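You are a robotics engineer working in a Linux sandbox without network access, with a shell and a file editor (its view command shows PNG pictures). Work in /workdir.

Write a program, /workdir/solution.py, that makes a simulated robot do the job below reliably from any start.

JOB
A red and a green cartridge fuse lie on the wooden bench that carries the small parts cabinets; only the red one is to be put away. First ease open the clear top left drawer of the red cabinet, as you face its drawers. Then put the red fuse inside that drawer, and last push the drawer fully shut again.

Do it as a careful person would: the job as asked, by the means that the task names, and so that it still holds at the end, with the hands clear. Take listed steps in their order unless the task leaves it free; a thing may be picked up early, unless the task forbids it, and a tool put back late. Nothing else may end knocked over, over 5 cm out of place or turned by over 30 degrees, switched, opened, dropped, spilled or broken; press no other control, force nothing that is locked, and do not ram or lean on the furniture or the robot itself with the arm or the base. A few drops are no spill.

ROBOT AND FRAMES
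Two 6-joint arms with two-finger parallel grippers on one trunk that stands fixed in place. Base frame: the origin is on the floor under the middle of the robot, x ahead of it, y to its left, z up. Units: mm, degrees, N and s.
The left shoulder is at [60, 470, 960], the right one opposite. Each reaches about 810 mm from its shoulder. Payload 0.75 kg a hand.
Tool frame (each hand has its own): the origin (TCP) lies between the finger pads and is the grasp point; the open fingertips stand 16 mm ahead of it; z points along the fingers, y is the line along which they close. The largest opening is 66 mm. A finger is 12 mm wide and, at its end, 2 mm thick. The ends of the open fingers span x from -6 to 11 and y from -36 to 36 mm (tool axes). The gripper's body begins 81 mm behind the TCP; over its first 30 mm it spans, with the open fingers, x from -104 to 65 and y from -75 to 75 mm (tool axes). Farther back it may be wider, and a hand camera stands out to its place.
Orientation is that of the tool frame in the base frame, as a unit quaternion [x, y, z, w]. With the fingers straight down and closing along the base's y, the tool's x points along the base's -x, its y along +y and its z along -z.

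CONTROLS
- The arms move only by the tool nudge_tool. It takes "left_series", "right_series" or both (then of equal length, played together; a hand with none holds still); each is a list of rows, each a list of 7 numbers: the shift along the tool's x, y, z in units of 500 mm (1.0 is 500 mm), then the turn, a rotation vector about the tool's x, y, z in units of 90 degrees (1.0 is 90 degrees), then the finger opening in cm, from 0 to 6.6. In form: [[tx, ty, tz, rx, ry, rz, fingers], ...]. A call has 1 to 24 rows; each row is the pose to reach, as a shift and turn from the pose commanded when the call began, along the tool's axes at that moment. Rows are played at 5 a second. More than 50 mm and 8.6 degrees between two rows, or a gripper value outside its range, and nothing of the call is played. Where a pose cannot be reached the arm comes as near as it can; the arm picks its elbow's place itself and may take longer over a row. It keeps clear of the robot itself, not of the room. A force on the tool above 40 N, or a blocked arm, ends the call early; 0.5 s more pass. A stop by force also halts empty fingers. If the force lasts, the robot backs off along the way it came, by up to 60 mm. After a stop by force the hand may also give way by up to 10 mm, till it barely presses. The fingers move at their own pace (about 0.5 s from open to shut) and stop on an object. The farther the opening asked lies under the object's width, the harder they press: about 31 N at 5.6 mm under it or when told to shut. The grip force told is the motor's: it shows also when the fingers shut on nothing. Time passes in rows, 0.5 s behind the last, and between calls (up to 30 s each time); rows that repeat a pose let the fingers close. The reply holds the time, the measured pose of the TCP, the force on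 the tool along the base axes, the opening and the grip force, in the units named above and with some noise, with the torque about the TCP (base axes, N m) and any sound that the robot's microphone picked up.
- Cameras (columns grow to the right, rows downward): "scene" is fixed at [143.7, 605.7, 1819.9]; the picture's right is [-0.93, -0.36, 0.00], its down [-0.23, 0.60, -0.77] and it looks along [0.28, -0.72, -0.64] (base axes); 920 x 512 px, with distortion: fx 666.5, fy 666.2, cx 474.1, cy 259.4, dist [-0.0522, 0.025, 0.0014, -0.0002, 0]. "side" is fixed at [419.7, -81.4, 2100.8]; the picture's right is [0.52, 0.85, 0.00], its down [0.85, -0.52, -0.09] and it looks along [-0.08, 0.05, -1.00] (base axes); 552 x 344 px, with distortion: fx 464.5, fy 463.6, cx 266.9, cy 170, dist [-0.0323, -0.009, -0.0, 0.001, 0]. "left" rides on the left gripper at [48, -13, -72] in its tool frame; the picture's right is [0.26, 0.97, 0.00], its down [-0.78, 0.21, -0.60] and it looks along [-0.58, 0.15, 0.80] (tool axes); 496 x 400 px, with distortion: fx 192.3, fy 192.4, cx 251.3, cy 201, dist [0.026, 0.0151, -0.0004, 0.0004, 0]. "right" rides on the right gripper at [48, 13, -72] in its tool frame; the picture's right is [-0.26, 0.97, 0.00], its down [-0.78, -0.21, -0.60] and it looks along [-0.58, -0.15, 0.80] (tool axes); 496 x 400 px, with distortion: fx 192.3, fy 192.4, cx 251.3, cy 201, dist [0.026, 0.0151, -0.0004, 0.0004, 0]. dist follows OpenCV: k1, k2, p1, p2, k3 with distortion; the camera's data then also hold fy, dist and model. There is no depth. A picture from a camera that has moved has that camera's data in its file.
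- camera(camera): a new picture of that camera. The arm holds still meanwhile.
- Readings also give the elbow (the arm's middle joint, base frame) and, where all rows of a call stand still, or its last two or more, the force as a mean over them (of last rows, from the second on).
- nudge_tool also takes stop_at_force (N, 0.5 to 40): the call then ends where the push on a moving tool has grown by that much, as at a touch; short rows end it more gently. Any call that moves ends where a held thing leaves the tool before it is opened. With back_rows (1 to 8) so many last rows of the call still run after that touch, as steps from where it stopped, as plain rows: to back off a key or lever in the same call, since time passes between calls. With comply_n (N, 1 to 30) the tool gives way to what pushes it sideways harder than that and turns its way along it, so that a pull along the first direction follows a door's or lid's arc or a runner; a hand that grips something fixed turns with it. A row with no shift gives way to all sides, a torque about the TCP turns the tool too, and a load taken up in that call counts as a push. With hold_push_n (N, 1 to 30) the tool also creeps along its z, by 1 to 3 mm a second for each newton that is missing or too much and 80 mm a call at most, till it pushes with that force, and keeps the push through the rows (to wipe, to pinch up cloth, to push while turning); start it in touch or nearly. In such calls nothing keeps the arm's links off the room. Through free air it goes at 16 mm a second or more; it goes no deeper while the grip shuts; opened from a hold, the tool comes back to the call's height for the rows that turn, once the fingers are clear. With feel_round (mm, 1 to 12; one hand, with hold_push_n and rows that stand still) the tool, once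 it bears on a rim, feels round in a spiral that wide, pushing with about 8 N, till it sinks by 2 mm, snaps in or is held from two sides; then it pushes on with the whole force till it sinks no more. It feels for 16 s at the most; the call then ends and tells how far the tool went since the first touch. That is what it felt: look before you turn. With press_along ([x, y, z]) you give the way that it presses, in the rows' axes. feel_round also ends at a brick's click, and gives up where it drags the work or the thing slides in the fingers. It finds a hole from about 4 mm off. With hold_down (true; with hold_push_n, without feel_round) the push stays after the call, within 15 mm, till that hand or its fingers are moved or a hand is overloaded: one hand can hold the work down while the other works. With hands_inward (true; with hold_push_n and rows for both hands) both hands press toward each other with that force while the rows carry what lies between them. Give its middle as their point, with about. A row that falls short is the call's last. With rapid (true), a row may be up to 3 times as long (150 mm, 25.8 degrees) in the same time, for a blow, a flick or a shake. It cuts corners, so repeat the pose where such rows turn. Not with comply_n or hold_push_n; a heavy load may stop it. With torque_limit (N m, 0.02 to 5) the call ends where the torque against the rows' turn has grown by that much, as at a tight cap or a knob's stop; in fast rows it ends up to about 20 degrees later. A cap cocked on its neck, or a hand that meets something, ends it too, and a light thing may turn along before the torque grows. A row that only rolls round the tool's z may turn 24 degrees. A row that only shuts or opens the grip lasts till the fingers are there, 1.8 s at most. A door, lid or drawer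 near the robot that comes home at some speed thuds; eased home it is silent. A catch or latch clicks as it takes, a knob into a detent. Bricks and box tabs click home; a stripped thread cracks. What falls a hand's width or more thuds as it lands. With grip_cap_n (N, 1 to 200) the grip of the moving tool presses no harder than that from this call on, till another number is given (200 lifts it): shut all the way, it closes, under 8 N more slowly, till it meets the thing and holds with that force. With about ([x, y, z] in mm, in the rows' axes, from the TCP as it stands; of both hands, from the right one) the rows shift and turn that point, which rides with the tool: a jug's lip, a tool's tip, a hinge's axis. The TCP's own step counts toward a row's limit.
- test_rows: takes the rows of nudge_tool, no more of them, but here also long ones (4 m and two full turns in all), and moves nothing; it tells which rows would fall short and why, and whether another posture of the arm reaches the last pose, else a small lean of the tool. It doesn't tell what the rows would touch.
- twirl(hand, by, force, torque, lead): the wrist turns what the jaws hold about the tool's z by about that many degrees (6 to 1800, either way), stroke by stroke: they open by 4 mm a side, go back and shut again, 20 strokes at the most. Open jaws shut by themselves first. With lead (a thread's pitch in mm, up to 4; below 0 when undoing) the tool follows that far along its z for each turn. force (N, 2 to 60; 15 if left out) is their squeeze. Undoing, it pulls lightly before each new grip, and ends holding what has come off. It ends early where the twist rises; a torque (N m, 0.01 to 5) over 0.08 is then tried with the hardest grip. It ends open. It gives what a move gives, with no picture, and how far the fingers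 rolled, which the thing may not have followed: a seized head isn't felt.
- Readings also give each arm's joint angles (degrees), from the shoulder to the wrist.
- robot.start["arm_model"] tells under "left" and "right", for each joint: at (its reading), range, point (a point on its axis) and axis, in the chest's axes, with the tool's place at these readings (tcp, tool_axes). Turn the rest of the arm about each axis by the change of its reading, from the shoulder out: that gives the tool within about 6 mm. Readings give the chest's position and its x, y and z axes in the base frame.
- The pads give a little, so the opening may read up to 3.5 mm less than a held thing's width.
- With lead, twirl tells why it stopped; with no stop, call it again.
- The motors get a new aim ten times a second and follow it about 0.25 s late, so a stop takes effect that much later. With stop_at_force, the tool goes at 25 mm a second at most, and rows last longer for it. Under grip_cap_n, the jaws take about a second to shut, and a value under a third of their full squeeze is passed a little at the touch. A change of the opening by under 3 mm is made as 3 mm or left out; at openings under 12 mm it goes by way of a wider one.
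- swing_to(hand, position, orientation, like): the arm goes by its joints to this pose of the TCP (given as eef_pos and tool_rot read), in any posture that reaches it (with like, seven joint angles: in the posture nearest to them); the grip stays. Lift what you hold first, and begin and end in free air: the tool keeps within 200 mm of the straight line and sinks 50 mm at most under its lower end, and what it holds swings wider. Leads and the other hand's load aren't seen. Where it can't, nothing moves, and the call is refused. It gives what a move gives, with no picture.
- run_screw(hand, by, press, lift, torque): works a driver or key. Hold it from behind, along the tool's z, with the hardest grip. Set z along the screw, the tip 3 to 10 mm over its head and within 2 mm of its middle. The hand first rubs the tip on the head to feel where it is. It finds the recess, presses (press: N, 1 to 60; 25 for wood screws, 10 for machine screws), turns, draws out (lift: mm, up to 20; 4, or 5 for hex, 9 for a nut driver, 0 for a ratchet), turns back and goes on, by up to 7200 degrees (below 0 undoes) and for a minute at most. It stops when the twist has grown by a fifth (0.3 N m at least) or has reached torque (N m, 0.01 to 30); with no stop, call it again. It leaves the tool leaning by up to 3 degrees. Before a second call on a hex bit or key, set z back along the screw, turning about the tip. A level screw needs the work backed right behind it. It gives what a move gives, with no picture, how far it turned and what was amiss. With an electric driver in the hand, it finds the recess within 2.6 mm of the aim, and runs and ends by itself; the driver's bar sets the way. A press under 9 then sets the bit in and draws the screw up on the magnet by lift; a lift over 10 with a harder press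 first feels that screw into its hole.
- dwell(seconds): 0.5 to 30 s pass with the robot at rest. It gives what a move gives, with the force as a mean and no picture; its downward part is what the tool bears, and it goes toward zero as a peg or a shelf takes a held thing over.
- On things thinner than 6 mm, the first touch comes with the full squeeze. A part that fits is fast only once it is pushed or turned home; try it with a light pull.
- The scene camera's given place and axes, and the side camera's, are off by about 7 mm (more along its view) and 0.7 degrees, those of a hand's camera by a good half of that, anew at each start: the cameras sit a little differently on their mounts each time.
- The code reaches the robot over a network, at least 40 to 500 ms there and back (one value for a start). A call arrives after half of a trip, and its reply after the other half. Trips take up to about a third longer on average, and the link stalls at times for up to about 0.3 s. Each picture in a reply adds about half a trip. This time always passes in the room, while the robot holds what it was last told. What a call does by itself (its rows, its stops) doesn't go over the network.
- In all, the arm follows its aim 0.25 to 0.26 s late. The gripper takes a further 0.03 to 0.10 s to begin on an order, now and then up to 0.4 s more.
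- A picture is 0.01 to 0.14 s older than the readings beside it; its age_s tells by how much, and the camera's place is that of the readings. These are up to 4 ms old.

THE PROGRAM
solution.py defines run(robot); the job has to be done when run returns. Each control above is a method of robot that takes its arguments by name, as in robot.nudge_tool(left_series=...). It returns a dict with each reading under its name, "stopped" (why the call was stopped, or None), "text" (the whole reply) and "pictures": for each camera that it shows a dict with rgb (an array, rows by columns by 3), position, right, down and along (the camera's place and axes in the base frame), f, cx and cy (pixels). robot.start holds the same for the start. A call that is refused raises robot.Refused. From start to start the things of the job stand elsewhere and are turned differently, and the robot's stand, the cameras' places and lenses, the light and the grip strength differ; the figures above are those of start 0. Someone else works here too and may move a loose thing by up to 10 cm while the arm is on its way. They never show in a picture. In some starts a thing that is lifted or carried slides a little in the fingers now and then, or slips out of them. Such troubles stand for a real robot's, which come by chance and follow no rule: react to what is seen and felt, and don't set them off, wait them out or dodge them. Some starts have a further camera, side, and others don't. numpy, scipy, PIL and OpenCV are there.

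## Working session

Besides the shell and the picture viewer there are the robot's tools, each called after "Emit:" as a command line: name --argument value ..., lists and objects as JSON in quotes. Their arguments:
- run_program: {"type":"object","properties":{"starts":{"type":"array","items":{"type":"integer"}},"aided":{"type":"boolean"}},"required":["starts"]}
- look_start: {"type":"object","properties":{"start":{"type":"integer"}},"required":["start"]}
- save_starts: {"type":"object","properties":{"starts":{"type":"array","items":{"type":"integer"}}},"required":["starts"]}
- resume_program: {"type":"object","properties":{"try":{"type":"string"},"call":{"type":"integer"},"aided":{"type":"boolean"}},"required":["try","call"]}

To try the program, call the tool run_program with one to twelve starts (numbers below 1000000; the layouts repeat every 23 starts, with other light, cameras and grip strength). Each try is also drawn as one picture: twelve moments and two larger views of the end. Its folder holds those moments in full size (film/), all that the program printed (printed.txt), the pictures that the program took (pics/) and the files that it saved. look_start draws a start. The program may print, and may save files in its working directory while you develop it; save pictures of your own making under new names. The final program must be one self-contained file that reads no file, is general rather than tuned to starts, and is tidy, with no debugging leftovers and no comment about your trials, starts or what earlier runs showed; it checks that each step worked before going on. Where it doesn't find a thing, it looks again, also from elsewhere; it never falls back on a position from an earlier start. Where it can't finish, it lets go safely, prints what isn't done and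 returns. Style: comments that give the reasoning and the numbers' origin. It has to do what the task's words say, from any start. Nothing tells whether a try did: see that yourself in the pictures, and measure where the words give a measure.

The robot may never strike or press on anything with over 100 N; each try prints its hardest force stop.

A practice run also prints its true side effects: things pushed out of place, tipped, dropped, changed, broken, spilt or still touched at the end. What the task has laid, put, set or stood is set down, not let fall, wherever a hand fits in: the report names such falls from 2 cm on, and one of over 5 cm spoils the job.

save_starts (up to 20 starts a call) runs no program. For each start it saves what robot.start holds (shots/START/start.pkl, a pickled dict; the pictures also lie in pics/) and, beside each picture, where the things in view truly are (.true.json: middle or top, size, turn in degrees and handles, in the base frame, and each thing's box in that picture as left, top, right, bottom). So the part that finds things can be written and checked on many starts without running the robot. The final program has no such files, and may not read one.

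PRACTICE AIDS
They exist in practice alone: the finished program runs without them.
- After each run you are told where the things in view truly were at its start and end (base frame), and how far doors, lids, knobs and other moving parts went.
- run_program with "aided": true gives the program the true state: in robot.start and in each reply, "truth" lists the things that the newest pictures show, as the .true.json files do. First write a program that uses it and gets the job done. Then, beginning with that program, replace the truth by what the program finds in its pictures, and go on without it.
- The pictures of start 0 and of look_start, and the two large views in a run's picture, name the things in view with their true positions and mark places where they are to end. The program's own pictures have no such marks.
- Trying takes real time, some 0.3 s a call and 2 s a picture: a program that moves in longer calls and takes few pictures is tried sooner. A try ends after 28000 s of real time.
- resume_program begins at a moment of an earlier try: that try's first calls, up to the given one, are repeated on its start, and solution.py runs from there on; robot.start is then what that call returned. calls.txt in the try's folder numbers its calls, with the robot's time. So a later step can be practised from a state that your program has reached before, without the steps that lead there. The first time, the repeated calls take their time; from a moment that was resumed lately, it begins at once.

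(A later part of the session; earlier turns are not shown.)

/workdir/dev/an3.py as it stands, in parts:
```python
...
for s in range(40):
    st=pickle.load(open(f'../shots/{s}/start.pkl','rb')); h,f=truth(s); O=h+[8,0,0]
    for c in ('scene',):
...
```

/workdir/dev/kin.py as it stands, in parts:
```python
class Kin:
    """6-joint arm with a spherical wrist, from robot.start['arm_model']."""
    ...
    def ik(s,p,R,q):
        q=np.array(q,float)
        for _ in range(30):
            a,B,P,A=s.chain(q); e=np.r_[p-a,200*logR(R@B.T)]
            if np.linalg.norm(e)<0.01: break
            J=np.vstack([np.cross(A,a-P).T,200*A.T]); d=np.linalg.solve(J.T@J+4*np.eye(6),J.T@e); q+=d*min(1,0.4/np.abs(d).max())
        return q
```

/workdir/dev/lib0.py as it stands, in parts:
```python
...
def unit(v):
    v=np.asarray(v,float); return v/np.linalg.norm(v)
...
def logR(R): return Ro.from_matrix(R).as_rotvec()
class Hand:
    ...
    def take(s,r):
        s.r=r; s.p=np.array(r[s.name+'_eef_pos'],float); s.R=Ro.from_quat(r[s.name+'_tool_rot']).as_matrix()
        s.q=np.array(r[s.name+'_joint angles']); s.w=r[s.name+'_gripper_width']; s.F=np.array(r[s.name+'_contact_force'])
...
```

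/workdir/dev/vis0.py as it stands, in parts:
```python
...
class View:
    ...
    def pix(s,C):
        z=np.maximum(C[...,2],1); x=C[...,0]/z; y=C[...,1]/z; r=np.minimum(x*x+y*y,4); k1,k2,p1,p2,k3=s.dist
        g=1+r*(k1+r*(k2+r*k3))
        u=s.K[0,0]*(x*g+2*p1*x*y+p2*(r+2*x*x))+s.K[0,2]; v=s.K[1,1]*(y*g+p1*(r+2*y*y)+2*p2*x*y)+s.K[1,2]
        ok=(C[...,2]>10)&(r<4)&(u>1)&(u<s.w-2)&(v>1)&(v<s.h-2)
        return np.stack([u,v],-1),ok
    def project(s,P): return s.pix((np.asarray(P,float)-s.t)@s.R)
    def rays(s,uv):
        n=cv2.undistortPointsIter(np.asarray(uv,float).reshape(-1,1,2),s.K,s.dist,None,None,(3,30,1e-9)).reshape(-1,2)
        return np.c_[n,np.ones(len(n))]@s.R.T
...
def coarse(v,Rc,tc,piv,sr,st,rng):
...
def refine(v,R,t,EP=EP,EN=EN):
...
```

View /workdir/v/a.png

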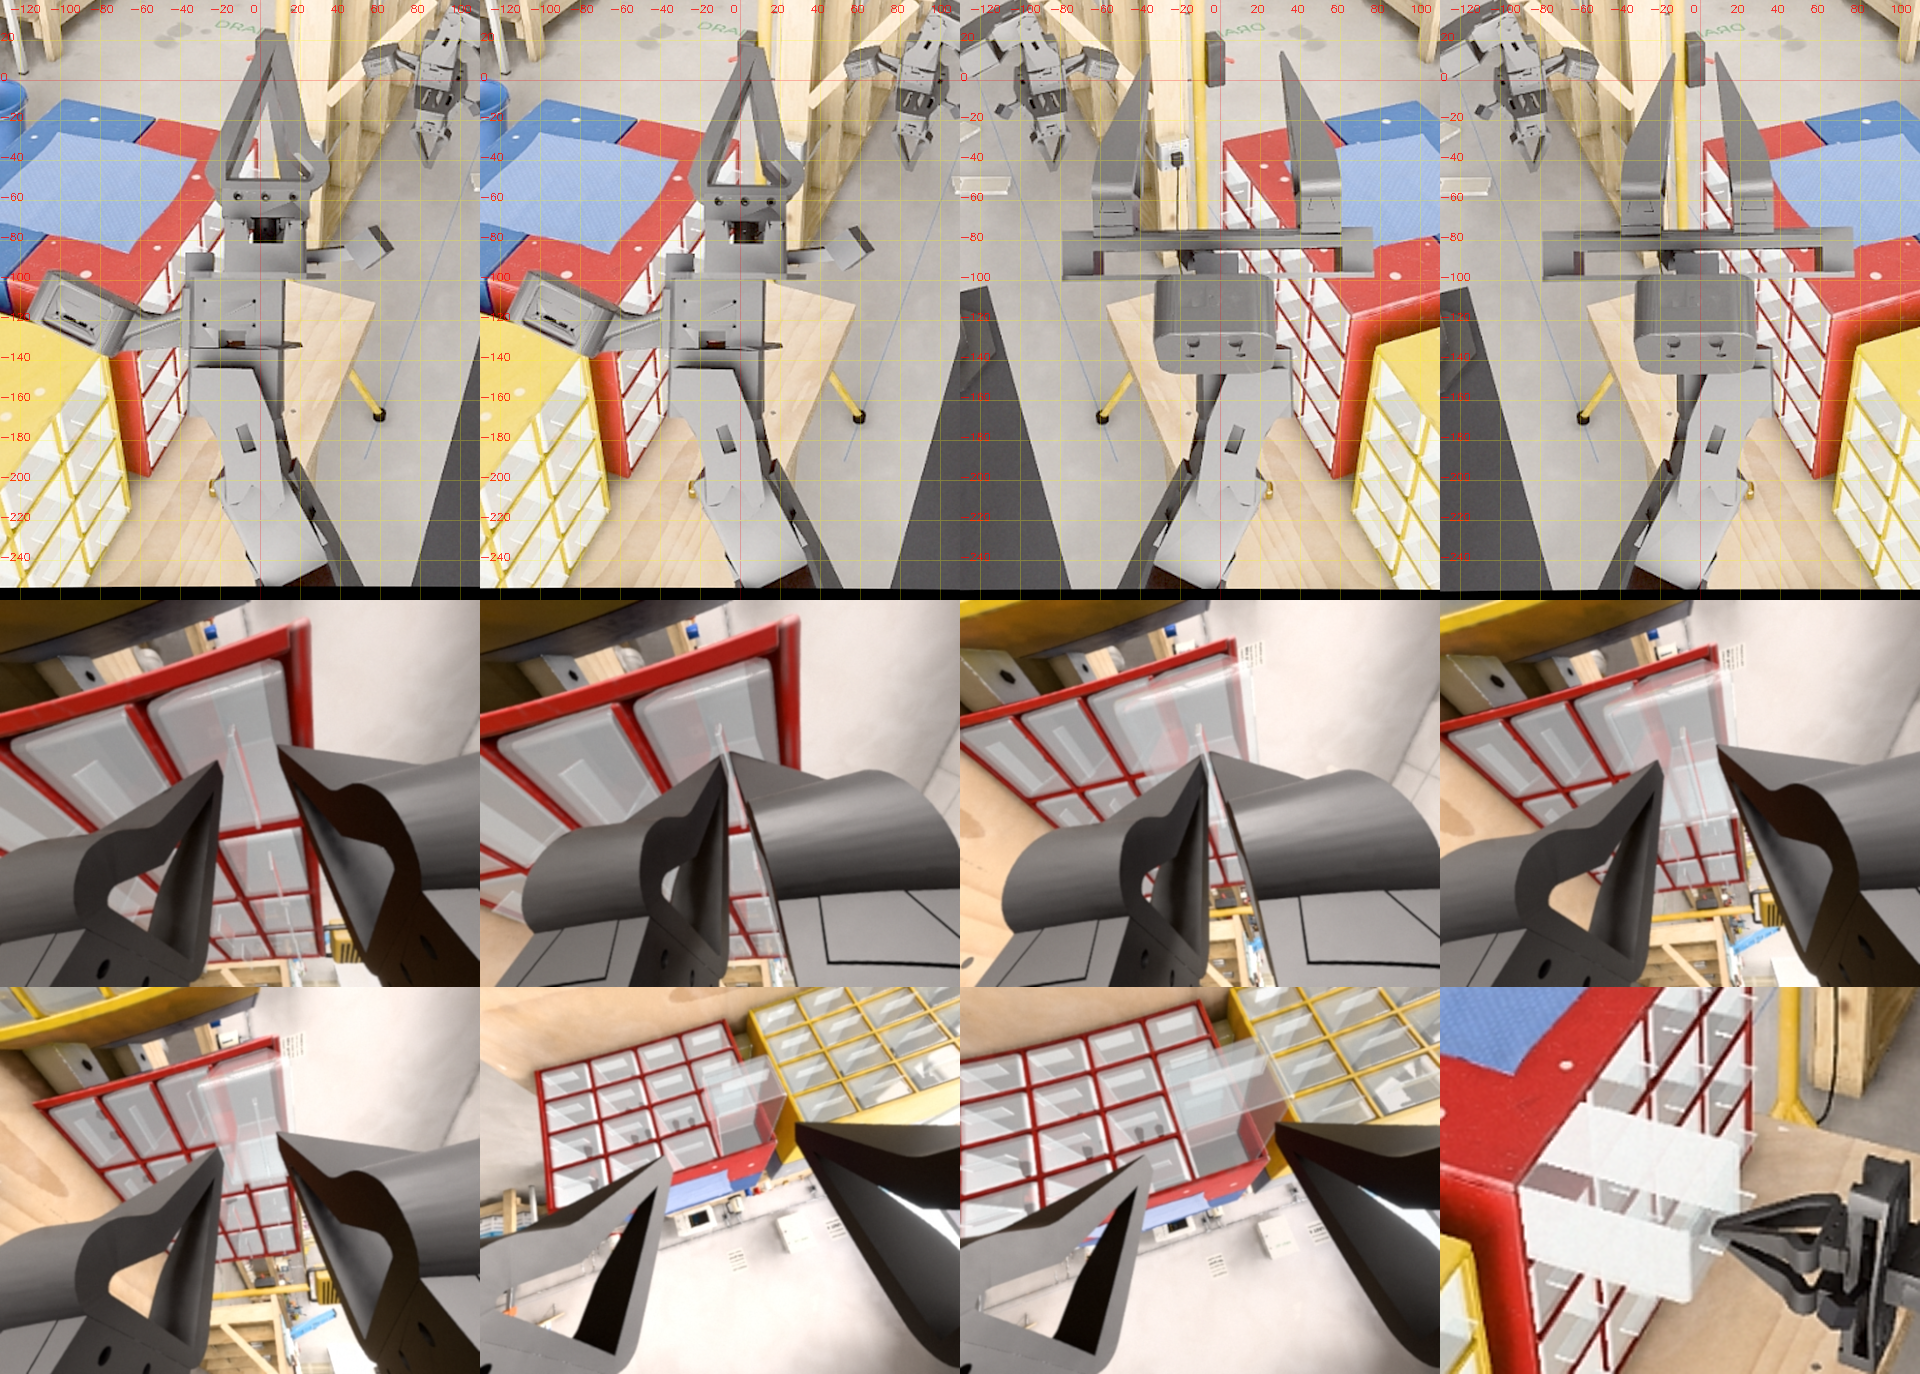

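```bash
cd /workdir/dev; cat > an4.py <<'E'
exec(open('lib0.py').read()); exec(open('kin.py').read()); exec(open('vis0.py').read())
import matplotlib; matplotlib.use('Agg'); import matplotlib.pyplot as plt
E
python3 -c "import matplotlib; print(matplotlib.__version__)"; cat > an4.py <<'E'
exec(open('lib0.py').read()); exec(open('kin.py').read()); exec(open('vis0.py').read())
np.set_printoptions(precision=2)
st=pickle.load(open('../shots/0/start.pkl','rb')); K=Kin(st,'right')
D=pickle.load(open('../runs/006_start0/data.pkl','rb')); prev=None
for i,(cp,cR,p,R,q,F) in enumerate(D):
    q0=np.radians(q[K.USED]); q=K.ik(p,R,q0); qc=K.ik(cp,cR,q)
    if prev is not None and i%8 in (0,1,3,7): print(i,'dcmd',np.degrees(qc-prev[0]),'dq',np.degrees(q-prev[1]),'e',np.degrees(q-qc))
    prev=qc,q
L=pickle.load(open('../runs/006_start0/log.pkl','rb')); rng=np.random.default_rng(0); O=np.array([540,-55,1123.])
for l in L[:12]:
    if l['cam']==l['hand']:
        v=View(l['r']['pictures'][l['cam']]); print(l['cam'],l['R'].T@(v.t-l['p']),np.degrees(logR(l['R'].T@v.R)))
l=[l for l in L if l['cam']=='scene'][-1]; out=[]
for l in ([l for l in L if l['cam']=='scene'][-2],[l for l in L if l['cam']=='right'][-1]):
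    v=View(l['r']['pictures'][l['cam']])
    R,t,sc=coarse(v,v.R,v.t-O,v.t-O if l['cam']=='scene' else l['p']-O,np.radians(.6 if l['cam']=='scene' else 3),8,rng); R,t,n,m,sd,ff,good=refine(v,R,t); print(n)
    P=np.array([[x,y,z] for x in (-111,0) for y in (-45,45) for z in (-35,28)]+[[-111-17,y,0] for y in (-29,29)])
    uv,_=v.pix((P-t)@R); c=uv.mean(0).astype(int); k=7 if l['cam']=='scene' else 5; h=450//k
    im=cv2.resize(v.rgb[c[1]-h:c[1]+h,c[0]-h:c[0]+h,::-1],None,fx=k,fy=k,interpolation=cv2.INTER_CUBIC)
    for a in uv: cv2.circle(im,tuple(((a-c+h+.5)*k).astype(int)),3,(0,255,0),-1)
    out.append(im[:890,:890])
cv2.imwrite('../v/a.png',np.hstack(out))
E
python3 an4.py
```

```text
1 dcmd [ 0.   -0.3  -0.54  0.27  0.09 -0.88] dq [ 0.07  0.05 -0.08  0.42 -0.06 -1.3 ] e [-0.12  0.73  0.94  0.34  0.24  0.1 ]
3 dcmd [ 0.   -0.27 -0.58  0.27  0.08 -0.89] dq [ 0.   -0.07 -0.32  0.16  0.1  -0.82] e [-0.12  1.26  1.09  0.2   0.13  0.27]
7 dcmd [ 0.   -0.22 -0.65  0.29  0.07 -0.91] dq [-0.01  0.03 -0.84  0.31  0.14 -1.04] e [-0.1   2.27  0.51  0.34  0.01  0.07]
8 dcmd [-0.    0.22  0.65 -0.29 -0.07  0.91] dq [ 0.   -0.19 -0.03 -0.15  0.14  0.59] e [-0.09  1.86 -0.16  0.47  0.21 -0.26]
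9 dcmd [-0.    0.23  0.63 -0.28 -0.07  0.91] dq [ 0.01  0.01  0.58 -0.12 -0.09  1.  ] e [-0.09  1.64 -0.22  0.63  0.2  -0.17]
11 dcmd [-0.    0.26  0.6  -0.28 -0.08  0.9 ] dq [ 0.    0.04  0.66 -0.3  -0.02  0.92] e [-0.09  1.11 -0.38  0.7   0.36 -0.39]
15 dcmd [-0.    0.31  0.53 -0.27 -0.09  0.88] dq [-0.    0.17  0.66 -0.27 -0.08  0.87] e [-0.08  0.16 -0.15  0.64  0.5  -0.24]
16 dcmd [-0.62  0.29 -0.45 -0.18  0.6  -0.1 ] dq [-0.28  0.23  0.19 -0.23  0.03  0.3 ] e [ 0.26  0.1   0.49  0.58 -0.07  0.15]
17 dcmd [-0.61  0.3  -0.47 -0.17  0.59 -0.1 ] dq [-0.7   0.37 -0.19 -0.17  0.56 -0.24] e [ 0.18  0.17  0.77  0.59 -0.1   0.01]
19 dcmd [-0.6   0.32 -0.5  -0.16  0.59 -0.12] dq [-0.64  0.28 -0.54 -0.19  0.73 -0.08] e [0.11 0.03 1.1  0.55 0.07 0.19]
23 dcmd [-0.58  0.36 -0.57 -0.13  0.58 -0.15] dq [-0.56  0.36 -0.65 -0.13  0.49 -0.17] e [ 0.24  0.08  0.99  0.67 -0.08  0.21]
24 dcmd [ 0.58 -0.36  0.57  0.13 -0.58  0.15] dq [ 0.25 -0.06  0.02 -0.01 -0.09 -0.09] e [-0.1   0.38  0.43  0.53  0.4  -0.03]
25 dcmd [ 0.59 -0.35  0.56  0.13 -0.58  0.14] dq [ 0.52  0.07 -0.02 -0.05 -0.57  0.06] e [-0.16  0.8  -0.15  0.34  0.41 -0.1 ]
27 dcmd [ 0.6  -0.33  0.52  0.15 -0.59  0.12] dq [ 0.73 -0.02  0.56  0.19 -0.71  0.1 ] e [-0.19  1.4   0.12  0.25  0.42  0.07]
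31 dcmd [ 0.62 -0.29  0.45  0.18 -0.6   0.1 ] dq [ 0.67 -0.21  0.49  0.14 -0.54  0.11] e [-0.19  2.36  0.03  0.17  0.46 -0.03]
32 dcmd [ 0.21  0.86 -1.33  0.22 -0.14 -0.52] dq [ 0.24  0.03 -0.5   0.29 -0.27 -0.3 ] e [-0.16  1.54  0.85  0.24  0.33  0.19]
33 dcmd [ 0.2   0.86 -1.35  0.22 -0.14 -0.53] dq [ 0.11 -0.08 -1.48  0.24  0.02 -0.69] e [-0.26  0.59  0.73  0.25  0.48  0.03]
35 dcmd [ 0.19  0.88 -1.4   0.22 -0.13 -0.56] dq [ 0.21  0.85 -1.34  0.23 -0.15 -0.53] e [-0.27 -0.05  1.16  0.32  0.51  0.27]
39 dcmd [ 0.18  0.93 -1.52  0.23 -0.12 -0.63] dq [ 0.06  1.07 -1.5  -0.08 -0.09 -0.38] e [-0.24  0.04  1.09  0.13  0.41  0.35]
40 dcmd [-0.18 -0.93  1.52 -0.23  0.12  0.63] dq [ 0.08  0.16  0.27  0.12 -0.04  0.15] e [ 0.01  1.13 -0.16  0.48  0.25 -0.13]
41 dcmd [-0.18 -0.91  1.49 -0.23  0.12  0.61] dq [-0.07 -0.06  1.61 -0.14  0.04  0.71] e [ 0.13  1.97 -0.04  0.56  0.17 -0.03]
43 dcmd [-0.19 -0.89  1.43 -0.23  0.13  0.58] dq [-0.24 -0.87  1.39 -0.29  0.11  0.63] e [ 0.09  2.61 -0.14  0.6   0.05 -0.06]
47 dcmd [-0.21 -0.86  1.33 -0.22  0.14  0.52] dq [-0.13 -0.94  1.12 -0.06 -0.01  0.3 ] e [ 0.15  2.59 -0.4   0.73 -0.07 -0.26]
left [ 48.21 -12.64 -71.68] [-31.15 -24.18  72.19]
left [ 48.51 -12.44 -72.06] [-31.17 -23.92  72.47]
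left [ 48.41 -12.38 -72.18] [-31.22 -23.87  72.36]
left [ 48.9  -12.98 -72.25] [-31.21 -23.99  72.52]
left [ 48.99 -12.97 -72.3 ] [-31.14 -23.99  72.38]
left [ 48.54 -13.25 -72.15] [-31.22 -23.97  72.31]
right [ 48.32  12.33 -71.73] [-25.67 -33.44 100.8 ]
right [ 48.45  12.48 -71.32] [-25.78 -33.47 100.81]
115
203Traceback (most recent call last):
  File "<string>", line 1, in <module>
    import matplotlib; print(matplotlib.__version__)
    ^^^^^^^^^^^^^^^^^
ModuleNotFoundError: No module named 'matplotlib'
```

View /workdir/v/a.png

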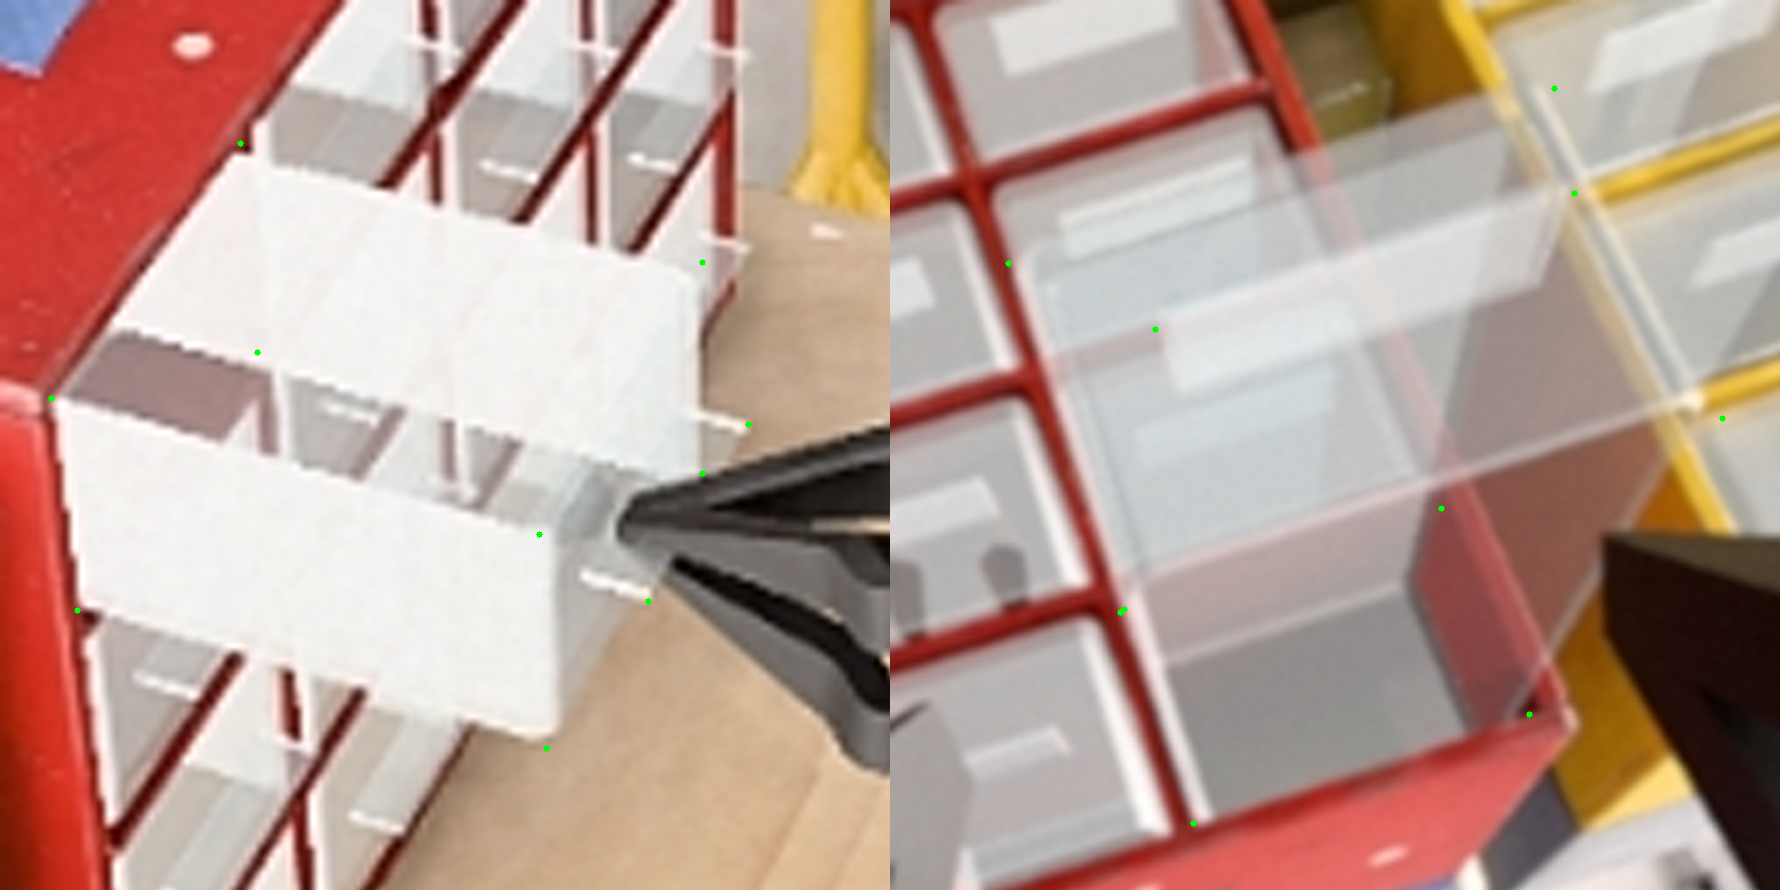

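```bash
cd /workdir; python3 - <<'E'
import cv2,numpy as np,pickle
exec(open('dev/lib0.py').read()); exec(open('dev/vis0.py').read())
L=pickle.load(open('runs/006_start0/log.pkl','rb'))
F=[l for l in L if l['tag']=='fing']
out=[]
for l in F[:3]:
    im=l['r']['pictures']['left']['rgb'][120:280,130:370,::-1]; im=(255*(im/255.)**.6).astype(np.uint8)
    im=cv2.resize(im,None,fx=4,fy=4,interpolation=cv2.INTER_CUBIC)
    for x in range(140,370,20): cv2.putText(im,str(x),((x-130)*4+2,12),0,.4,(0,0,255)); cv2.line(im,((x-130)*4+2,0),((x-130)*4+2,20),(0,0,255))
    for y in range(140,280,20): cv2.putText(im,str(y),(0,(y-120)*4),0,.4,(0,0,255)); cv2.line(im,(0,(y-120)*4+2),(30,(y-120)*4+2),(0,0,255))
    out.append(im); print(l['w'])
out.append(cv2.resize(F[0]['r']['pictures']['left']['rgb'][:,:,::-1],(960,640)))
cv2.imwrite('v/a.png',np.vstack([np.hstack(out[:2]),np.hstack(out[2:])]))
E
```

```text
66.0
19.7
42.7
```

View /workdir/v/a.png

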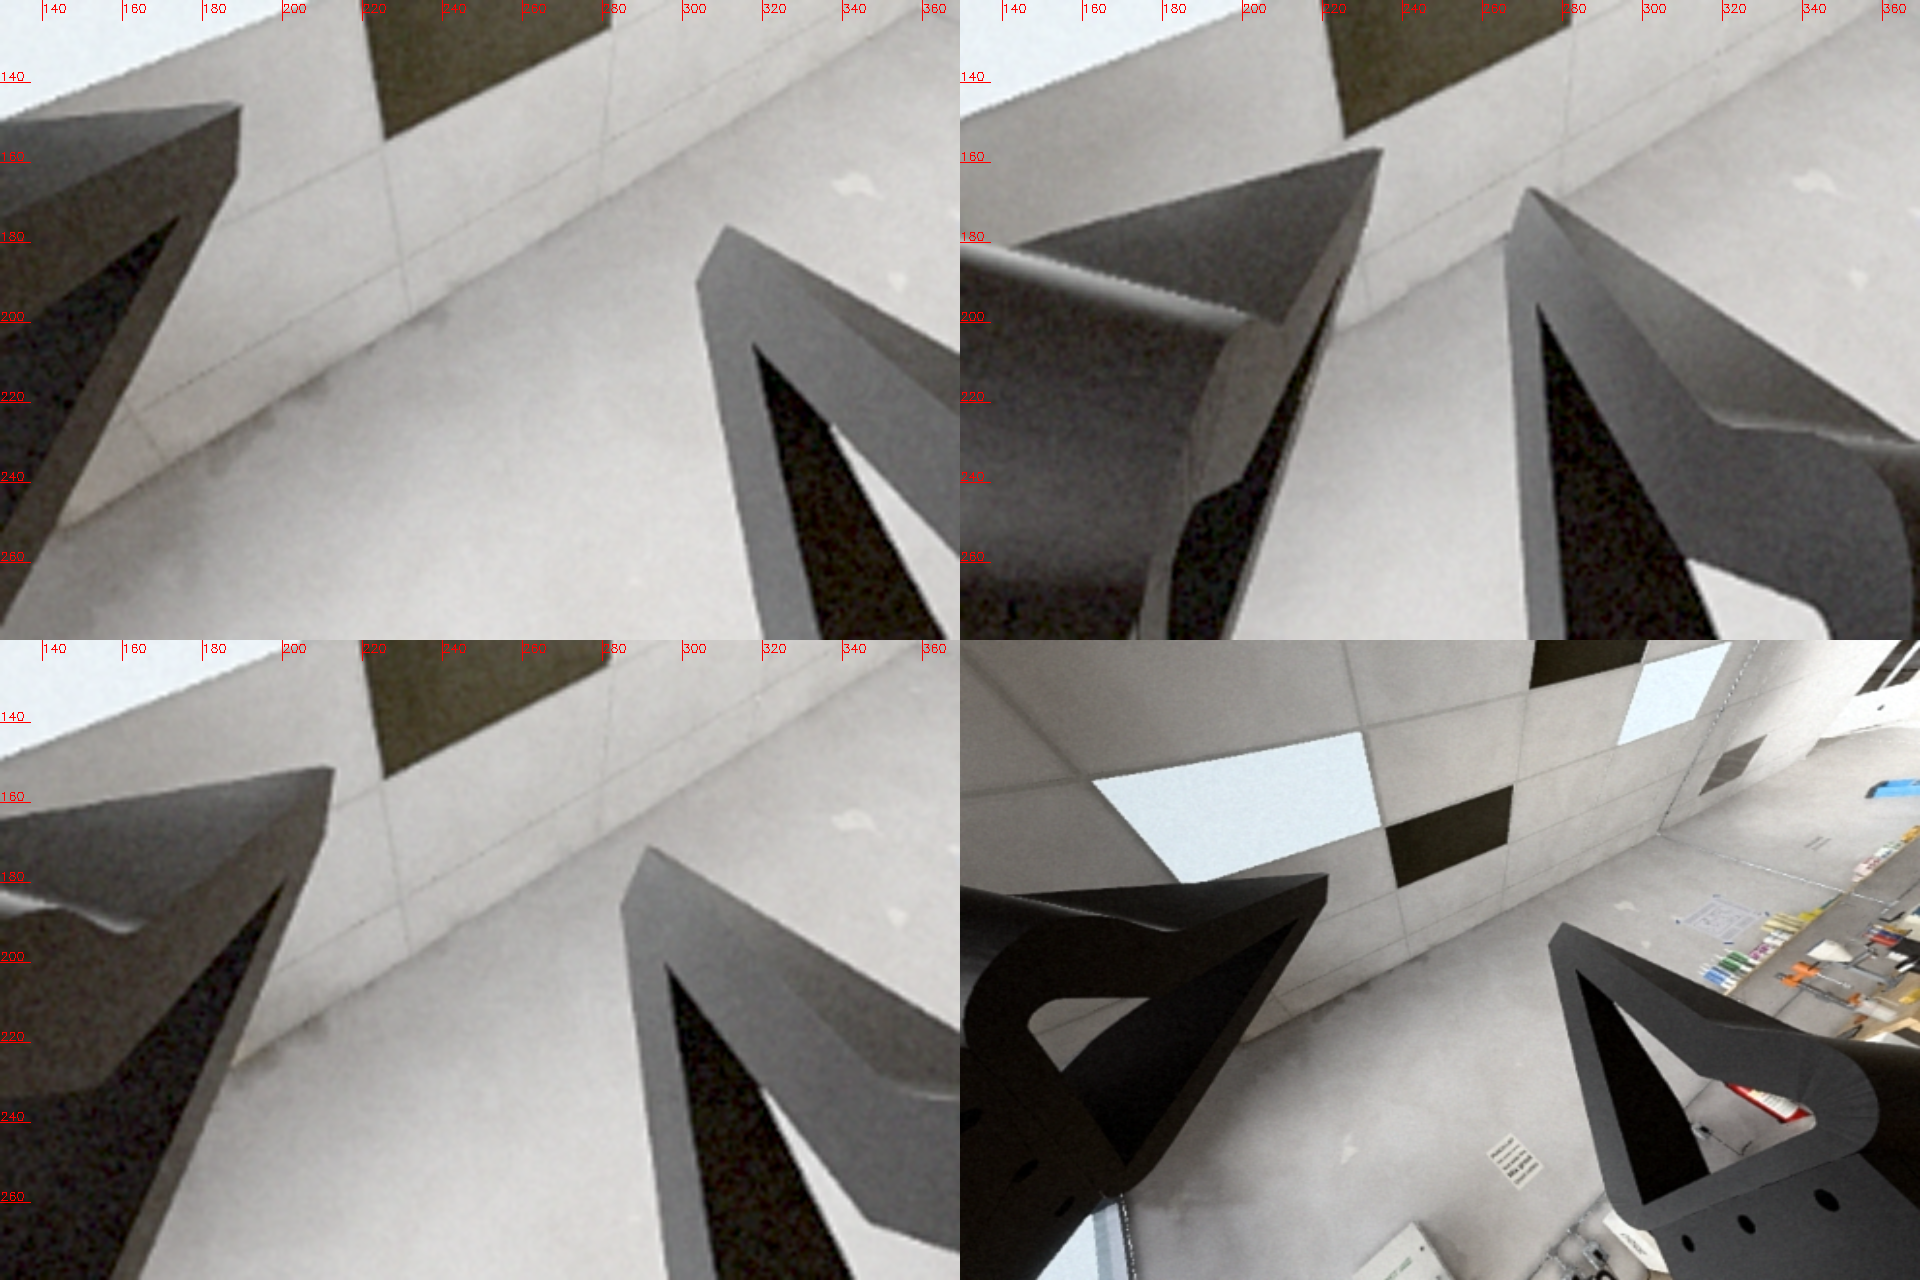

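```bash
cd /workdir/dev; cat > an5.py <<'E'
exec(open('lib0.py').read()); exec(open('vis0.py').read())
np.set_printoptions(precision=2)
L=pickle.load(open('../runs/006_start0/log.pkl','rb')); l=[l for l in L if l['tag']=='fing'][0]
v=View(l['r']['pictures']['left']); v.t=np.array([48.3,-12.7,-72.]); v.R=l['R'].T@v.R
obs=[(66,-1,(189.6,145.9),(189.1,163.9),(129.6,275.9),(129.6,150.1)),(66,1,(311.4,175.9),(303.6,190.4),(320.4,279.6),(369.6,207.6)),
(19.7,-1,(235.4,156.9),None,(197.1,279.6),(142.1,180.9)),(19.7,1,(272.1,166.1),(265.6,180.4),(271.6,279.6),(364.6,228.4)),
(42.7,-1,(212.9,151.6),(211.1,168.4),(163.9,279.6),(129.6,164.6)),(42.7,1,(291.6,171.1),(284.6,186.1),(296.4,279.6),(369.6,216.6))]
def res(x):
    A,B=x[:3],x[3:6]; I=B+[x[6],x[7],-30]; Oo=A+[0,1.5,0]+[x[8],x[9],-20]; r=[]
    for w,s,a,b,i,o in obs:
        T=lambda P:(P+[0,w/2,0])*[1,s,1]+[0,x[10],0]
        r+=list(v.project(T(A))[0]-a)
        if b: r+=list(v.project(T(B))[0]-b)
        for P,Q,m in ((B,I,i),(A+[0,1.5,0],Oo,o)):
            n=unit(np.cross(T(P)-v.t,T(Q)-v.t)); r.append(192*n@unit(v.rays([m])[0]))
    return r
o=least_squares(res,[6,0,16,-6,0,16,-6,0,4,9,0]); print(o.x,np.abs(o.fun).max(),np.std(o.fun))
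x=o.x; A,B=x[:3],x[3:6]; I=B+[x[6],x[7],-30]; A2=A+[0,1.5,0]; Oo=A2+[x[8],x[9],-20]
segs=[(A,B,5),(B,I,12),(A2,Oo,10)]
P=[];Q=[]
for s in (1,-1):
    for a,b,n in segs:
        for f in (np.arange(n)+.5)/n: P.append((a+(b-a)*f+[0,33,0])*[1,s,1]); Q.append(unit(b-a)*[1,s,1])
P=np.array(P);Q=np.array(Q)
def fit(v):
    g=np.log(cv2.GaussianBlur(v.rgb.astype('f4').max(2),(0,0),1.0)+20)
    D=np.zeros((1,3)); rng=np.random.default_rng(0)
    uv=v.project(P)[0]; n=(v.project(P+Q)[0]-uv)[:,::-1]*[1,-1]; n/=np.linalg.norm(n,axis=1)[:,None]
    half=len(P)//2; sg=np.sign(((uv-np.repeat([uv[:half].mean(0),uv[half:].mean(0)],half,0))*n).sum(1)); n*=sg[:,None]
    for k,(N,sd,h) in enumerate(((8000,5,3),(2000,1.2,1.5),(1000,.4,1))):
        D=np.r_[D,D[rng.integers(len(D),size=N)]+rng.normal(size=(N,3))*sd]
        uv=v.project(P[None]-D[:,None])[0]
        f=lambda u:map_coordinates(g,[u[...,1],u[...,0]],order=1,mode='nearest')
        sc=np.clip(f(uv+h*n)-f(uv-h*n),-.1,.5).mean(1); o=np.argsort(-sc)[:20]; D=D[o]
    return D[0],sc[o[0]]
R={'left':[],'right':[]}
for s in range(40):
    st=pickle.load(open(f'../shots/{s}/start.pkl','rb'))
    for h in R:
        v=View(st['pictures'][h]); T=Ro.from_quat(st[h+'_tool_rot']).as_matrix(); given=T.T@(v.t-st[h+'_eef_pos']); v.t=given; v.R=T.T@v.R
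        d,sc=fit(v); R[h].append(np.r_[d,sc,given,np.degrees(logR(v.R))])
for h in R:
    a=np.array(R[h]); print(h,'mean',a.mean(0),'\nstd',a.std(0),'min score',a[:,3].min()); print(a[:6,:4]); print(np.corrcoef(a[:,:3].T,a[:,4:7].T)[:3,3:].diagonal())
E
python3 an5.py
```

```text
[  5.52   0.33  22.55  -4.38  -0.04  22.5  -10.3    2.85   4.13   8.2   -0.23] 1.011325859683268 0.3516768736790538
left mean [ -2.96   0.66   5.65   0.44  48.38 -12.77 -72.15 -31.16 -24.    72.45] 
std [3.39 1.92 4.38 0.04 0.39 0.41 0.19 0.07 0.07 0.06] min score 0.2939707040786743
[[-0.18  0.85 -0.01  0.43]
 [-9.61  4.91  8.42  0.41]
 [-7.05 -0.73 10.03  0.47]
 [ 1.78 -0.74  9.91  0.4 ]
 [-3.46 -1.27  4.56  0.43]
 [ 0.6  -1.48  5.19  0.47]]
[-0.17 -0.   -0.18]
right mean [ -2.02  -0.     4.67   0.47  48.29  12.6  -71.81 -25.71 -33.38 100.8 ] 
std [2.43 2.86 3.83 0.05 0.85 0.91 0.17 0.09 0.06 0.06] min score 0.20128567516803741
[[-4.63 -4.52  8.5   0.42]
 [-4.52  5.08  5.32  0.47]
 [-6.8  -5.68  6.91  0.5 ]
 [ 0.32 -1.48  5.41  0.44]
 [-4.26  3.39  2.97  0.47]
 [-5.74 -0.62  9.07  0.5 ]]
[ 0.13 -0.02 -0.12]
```

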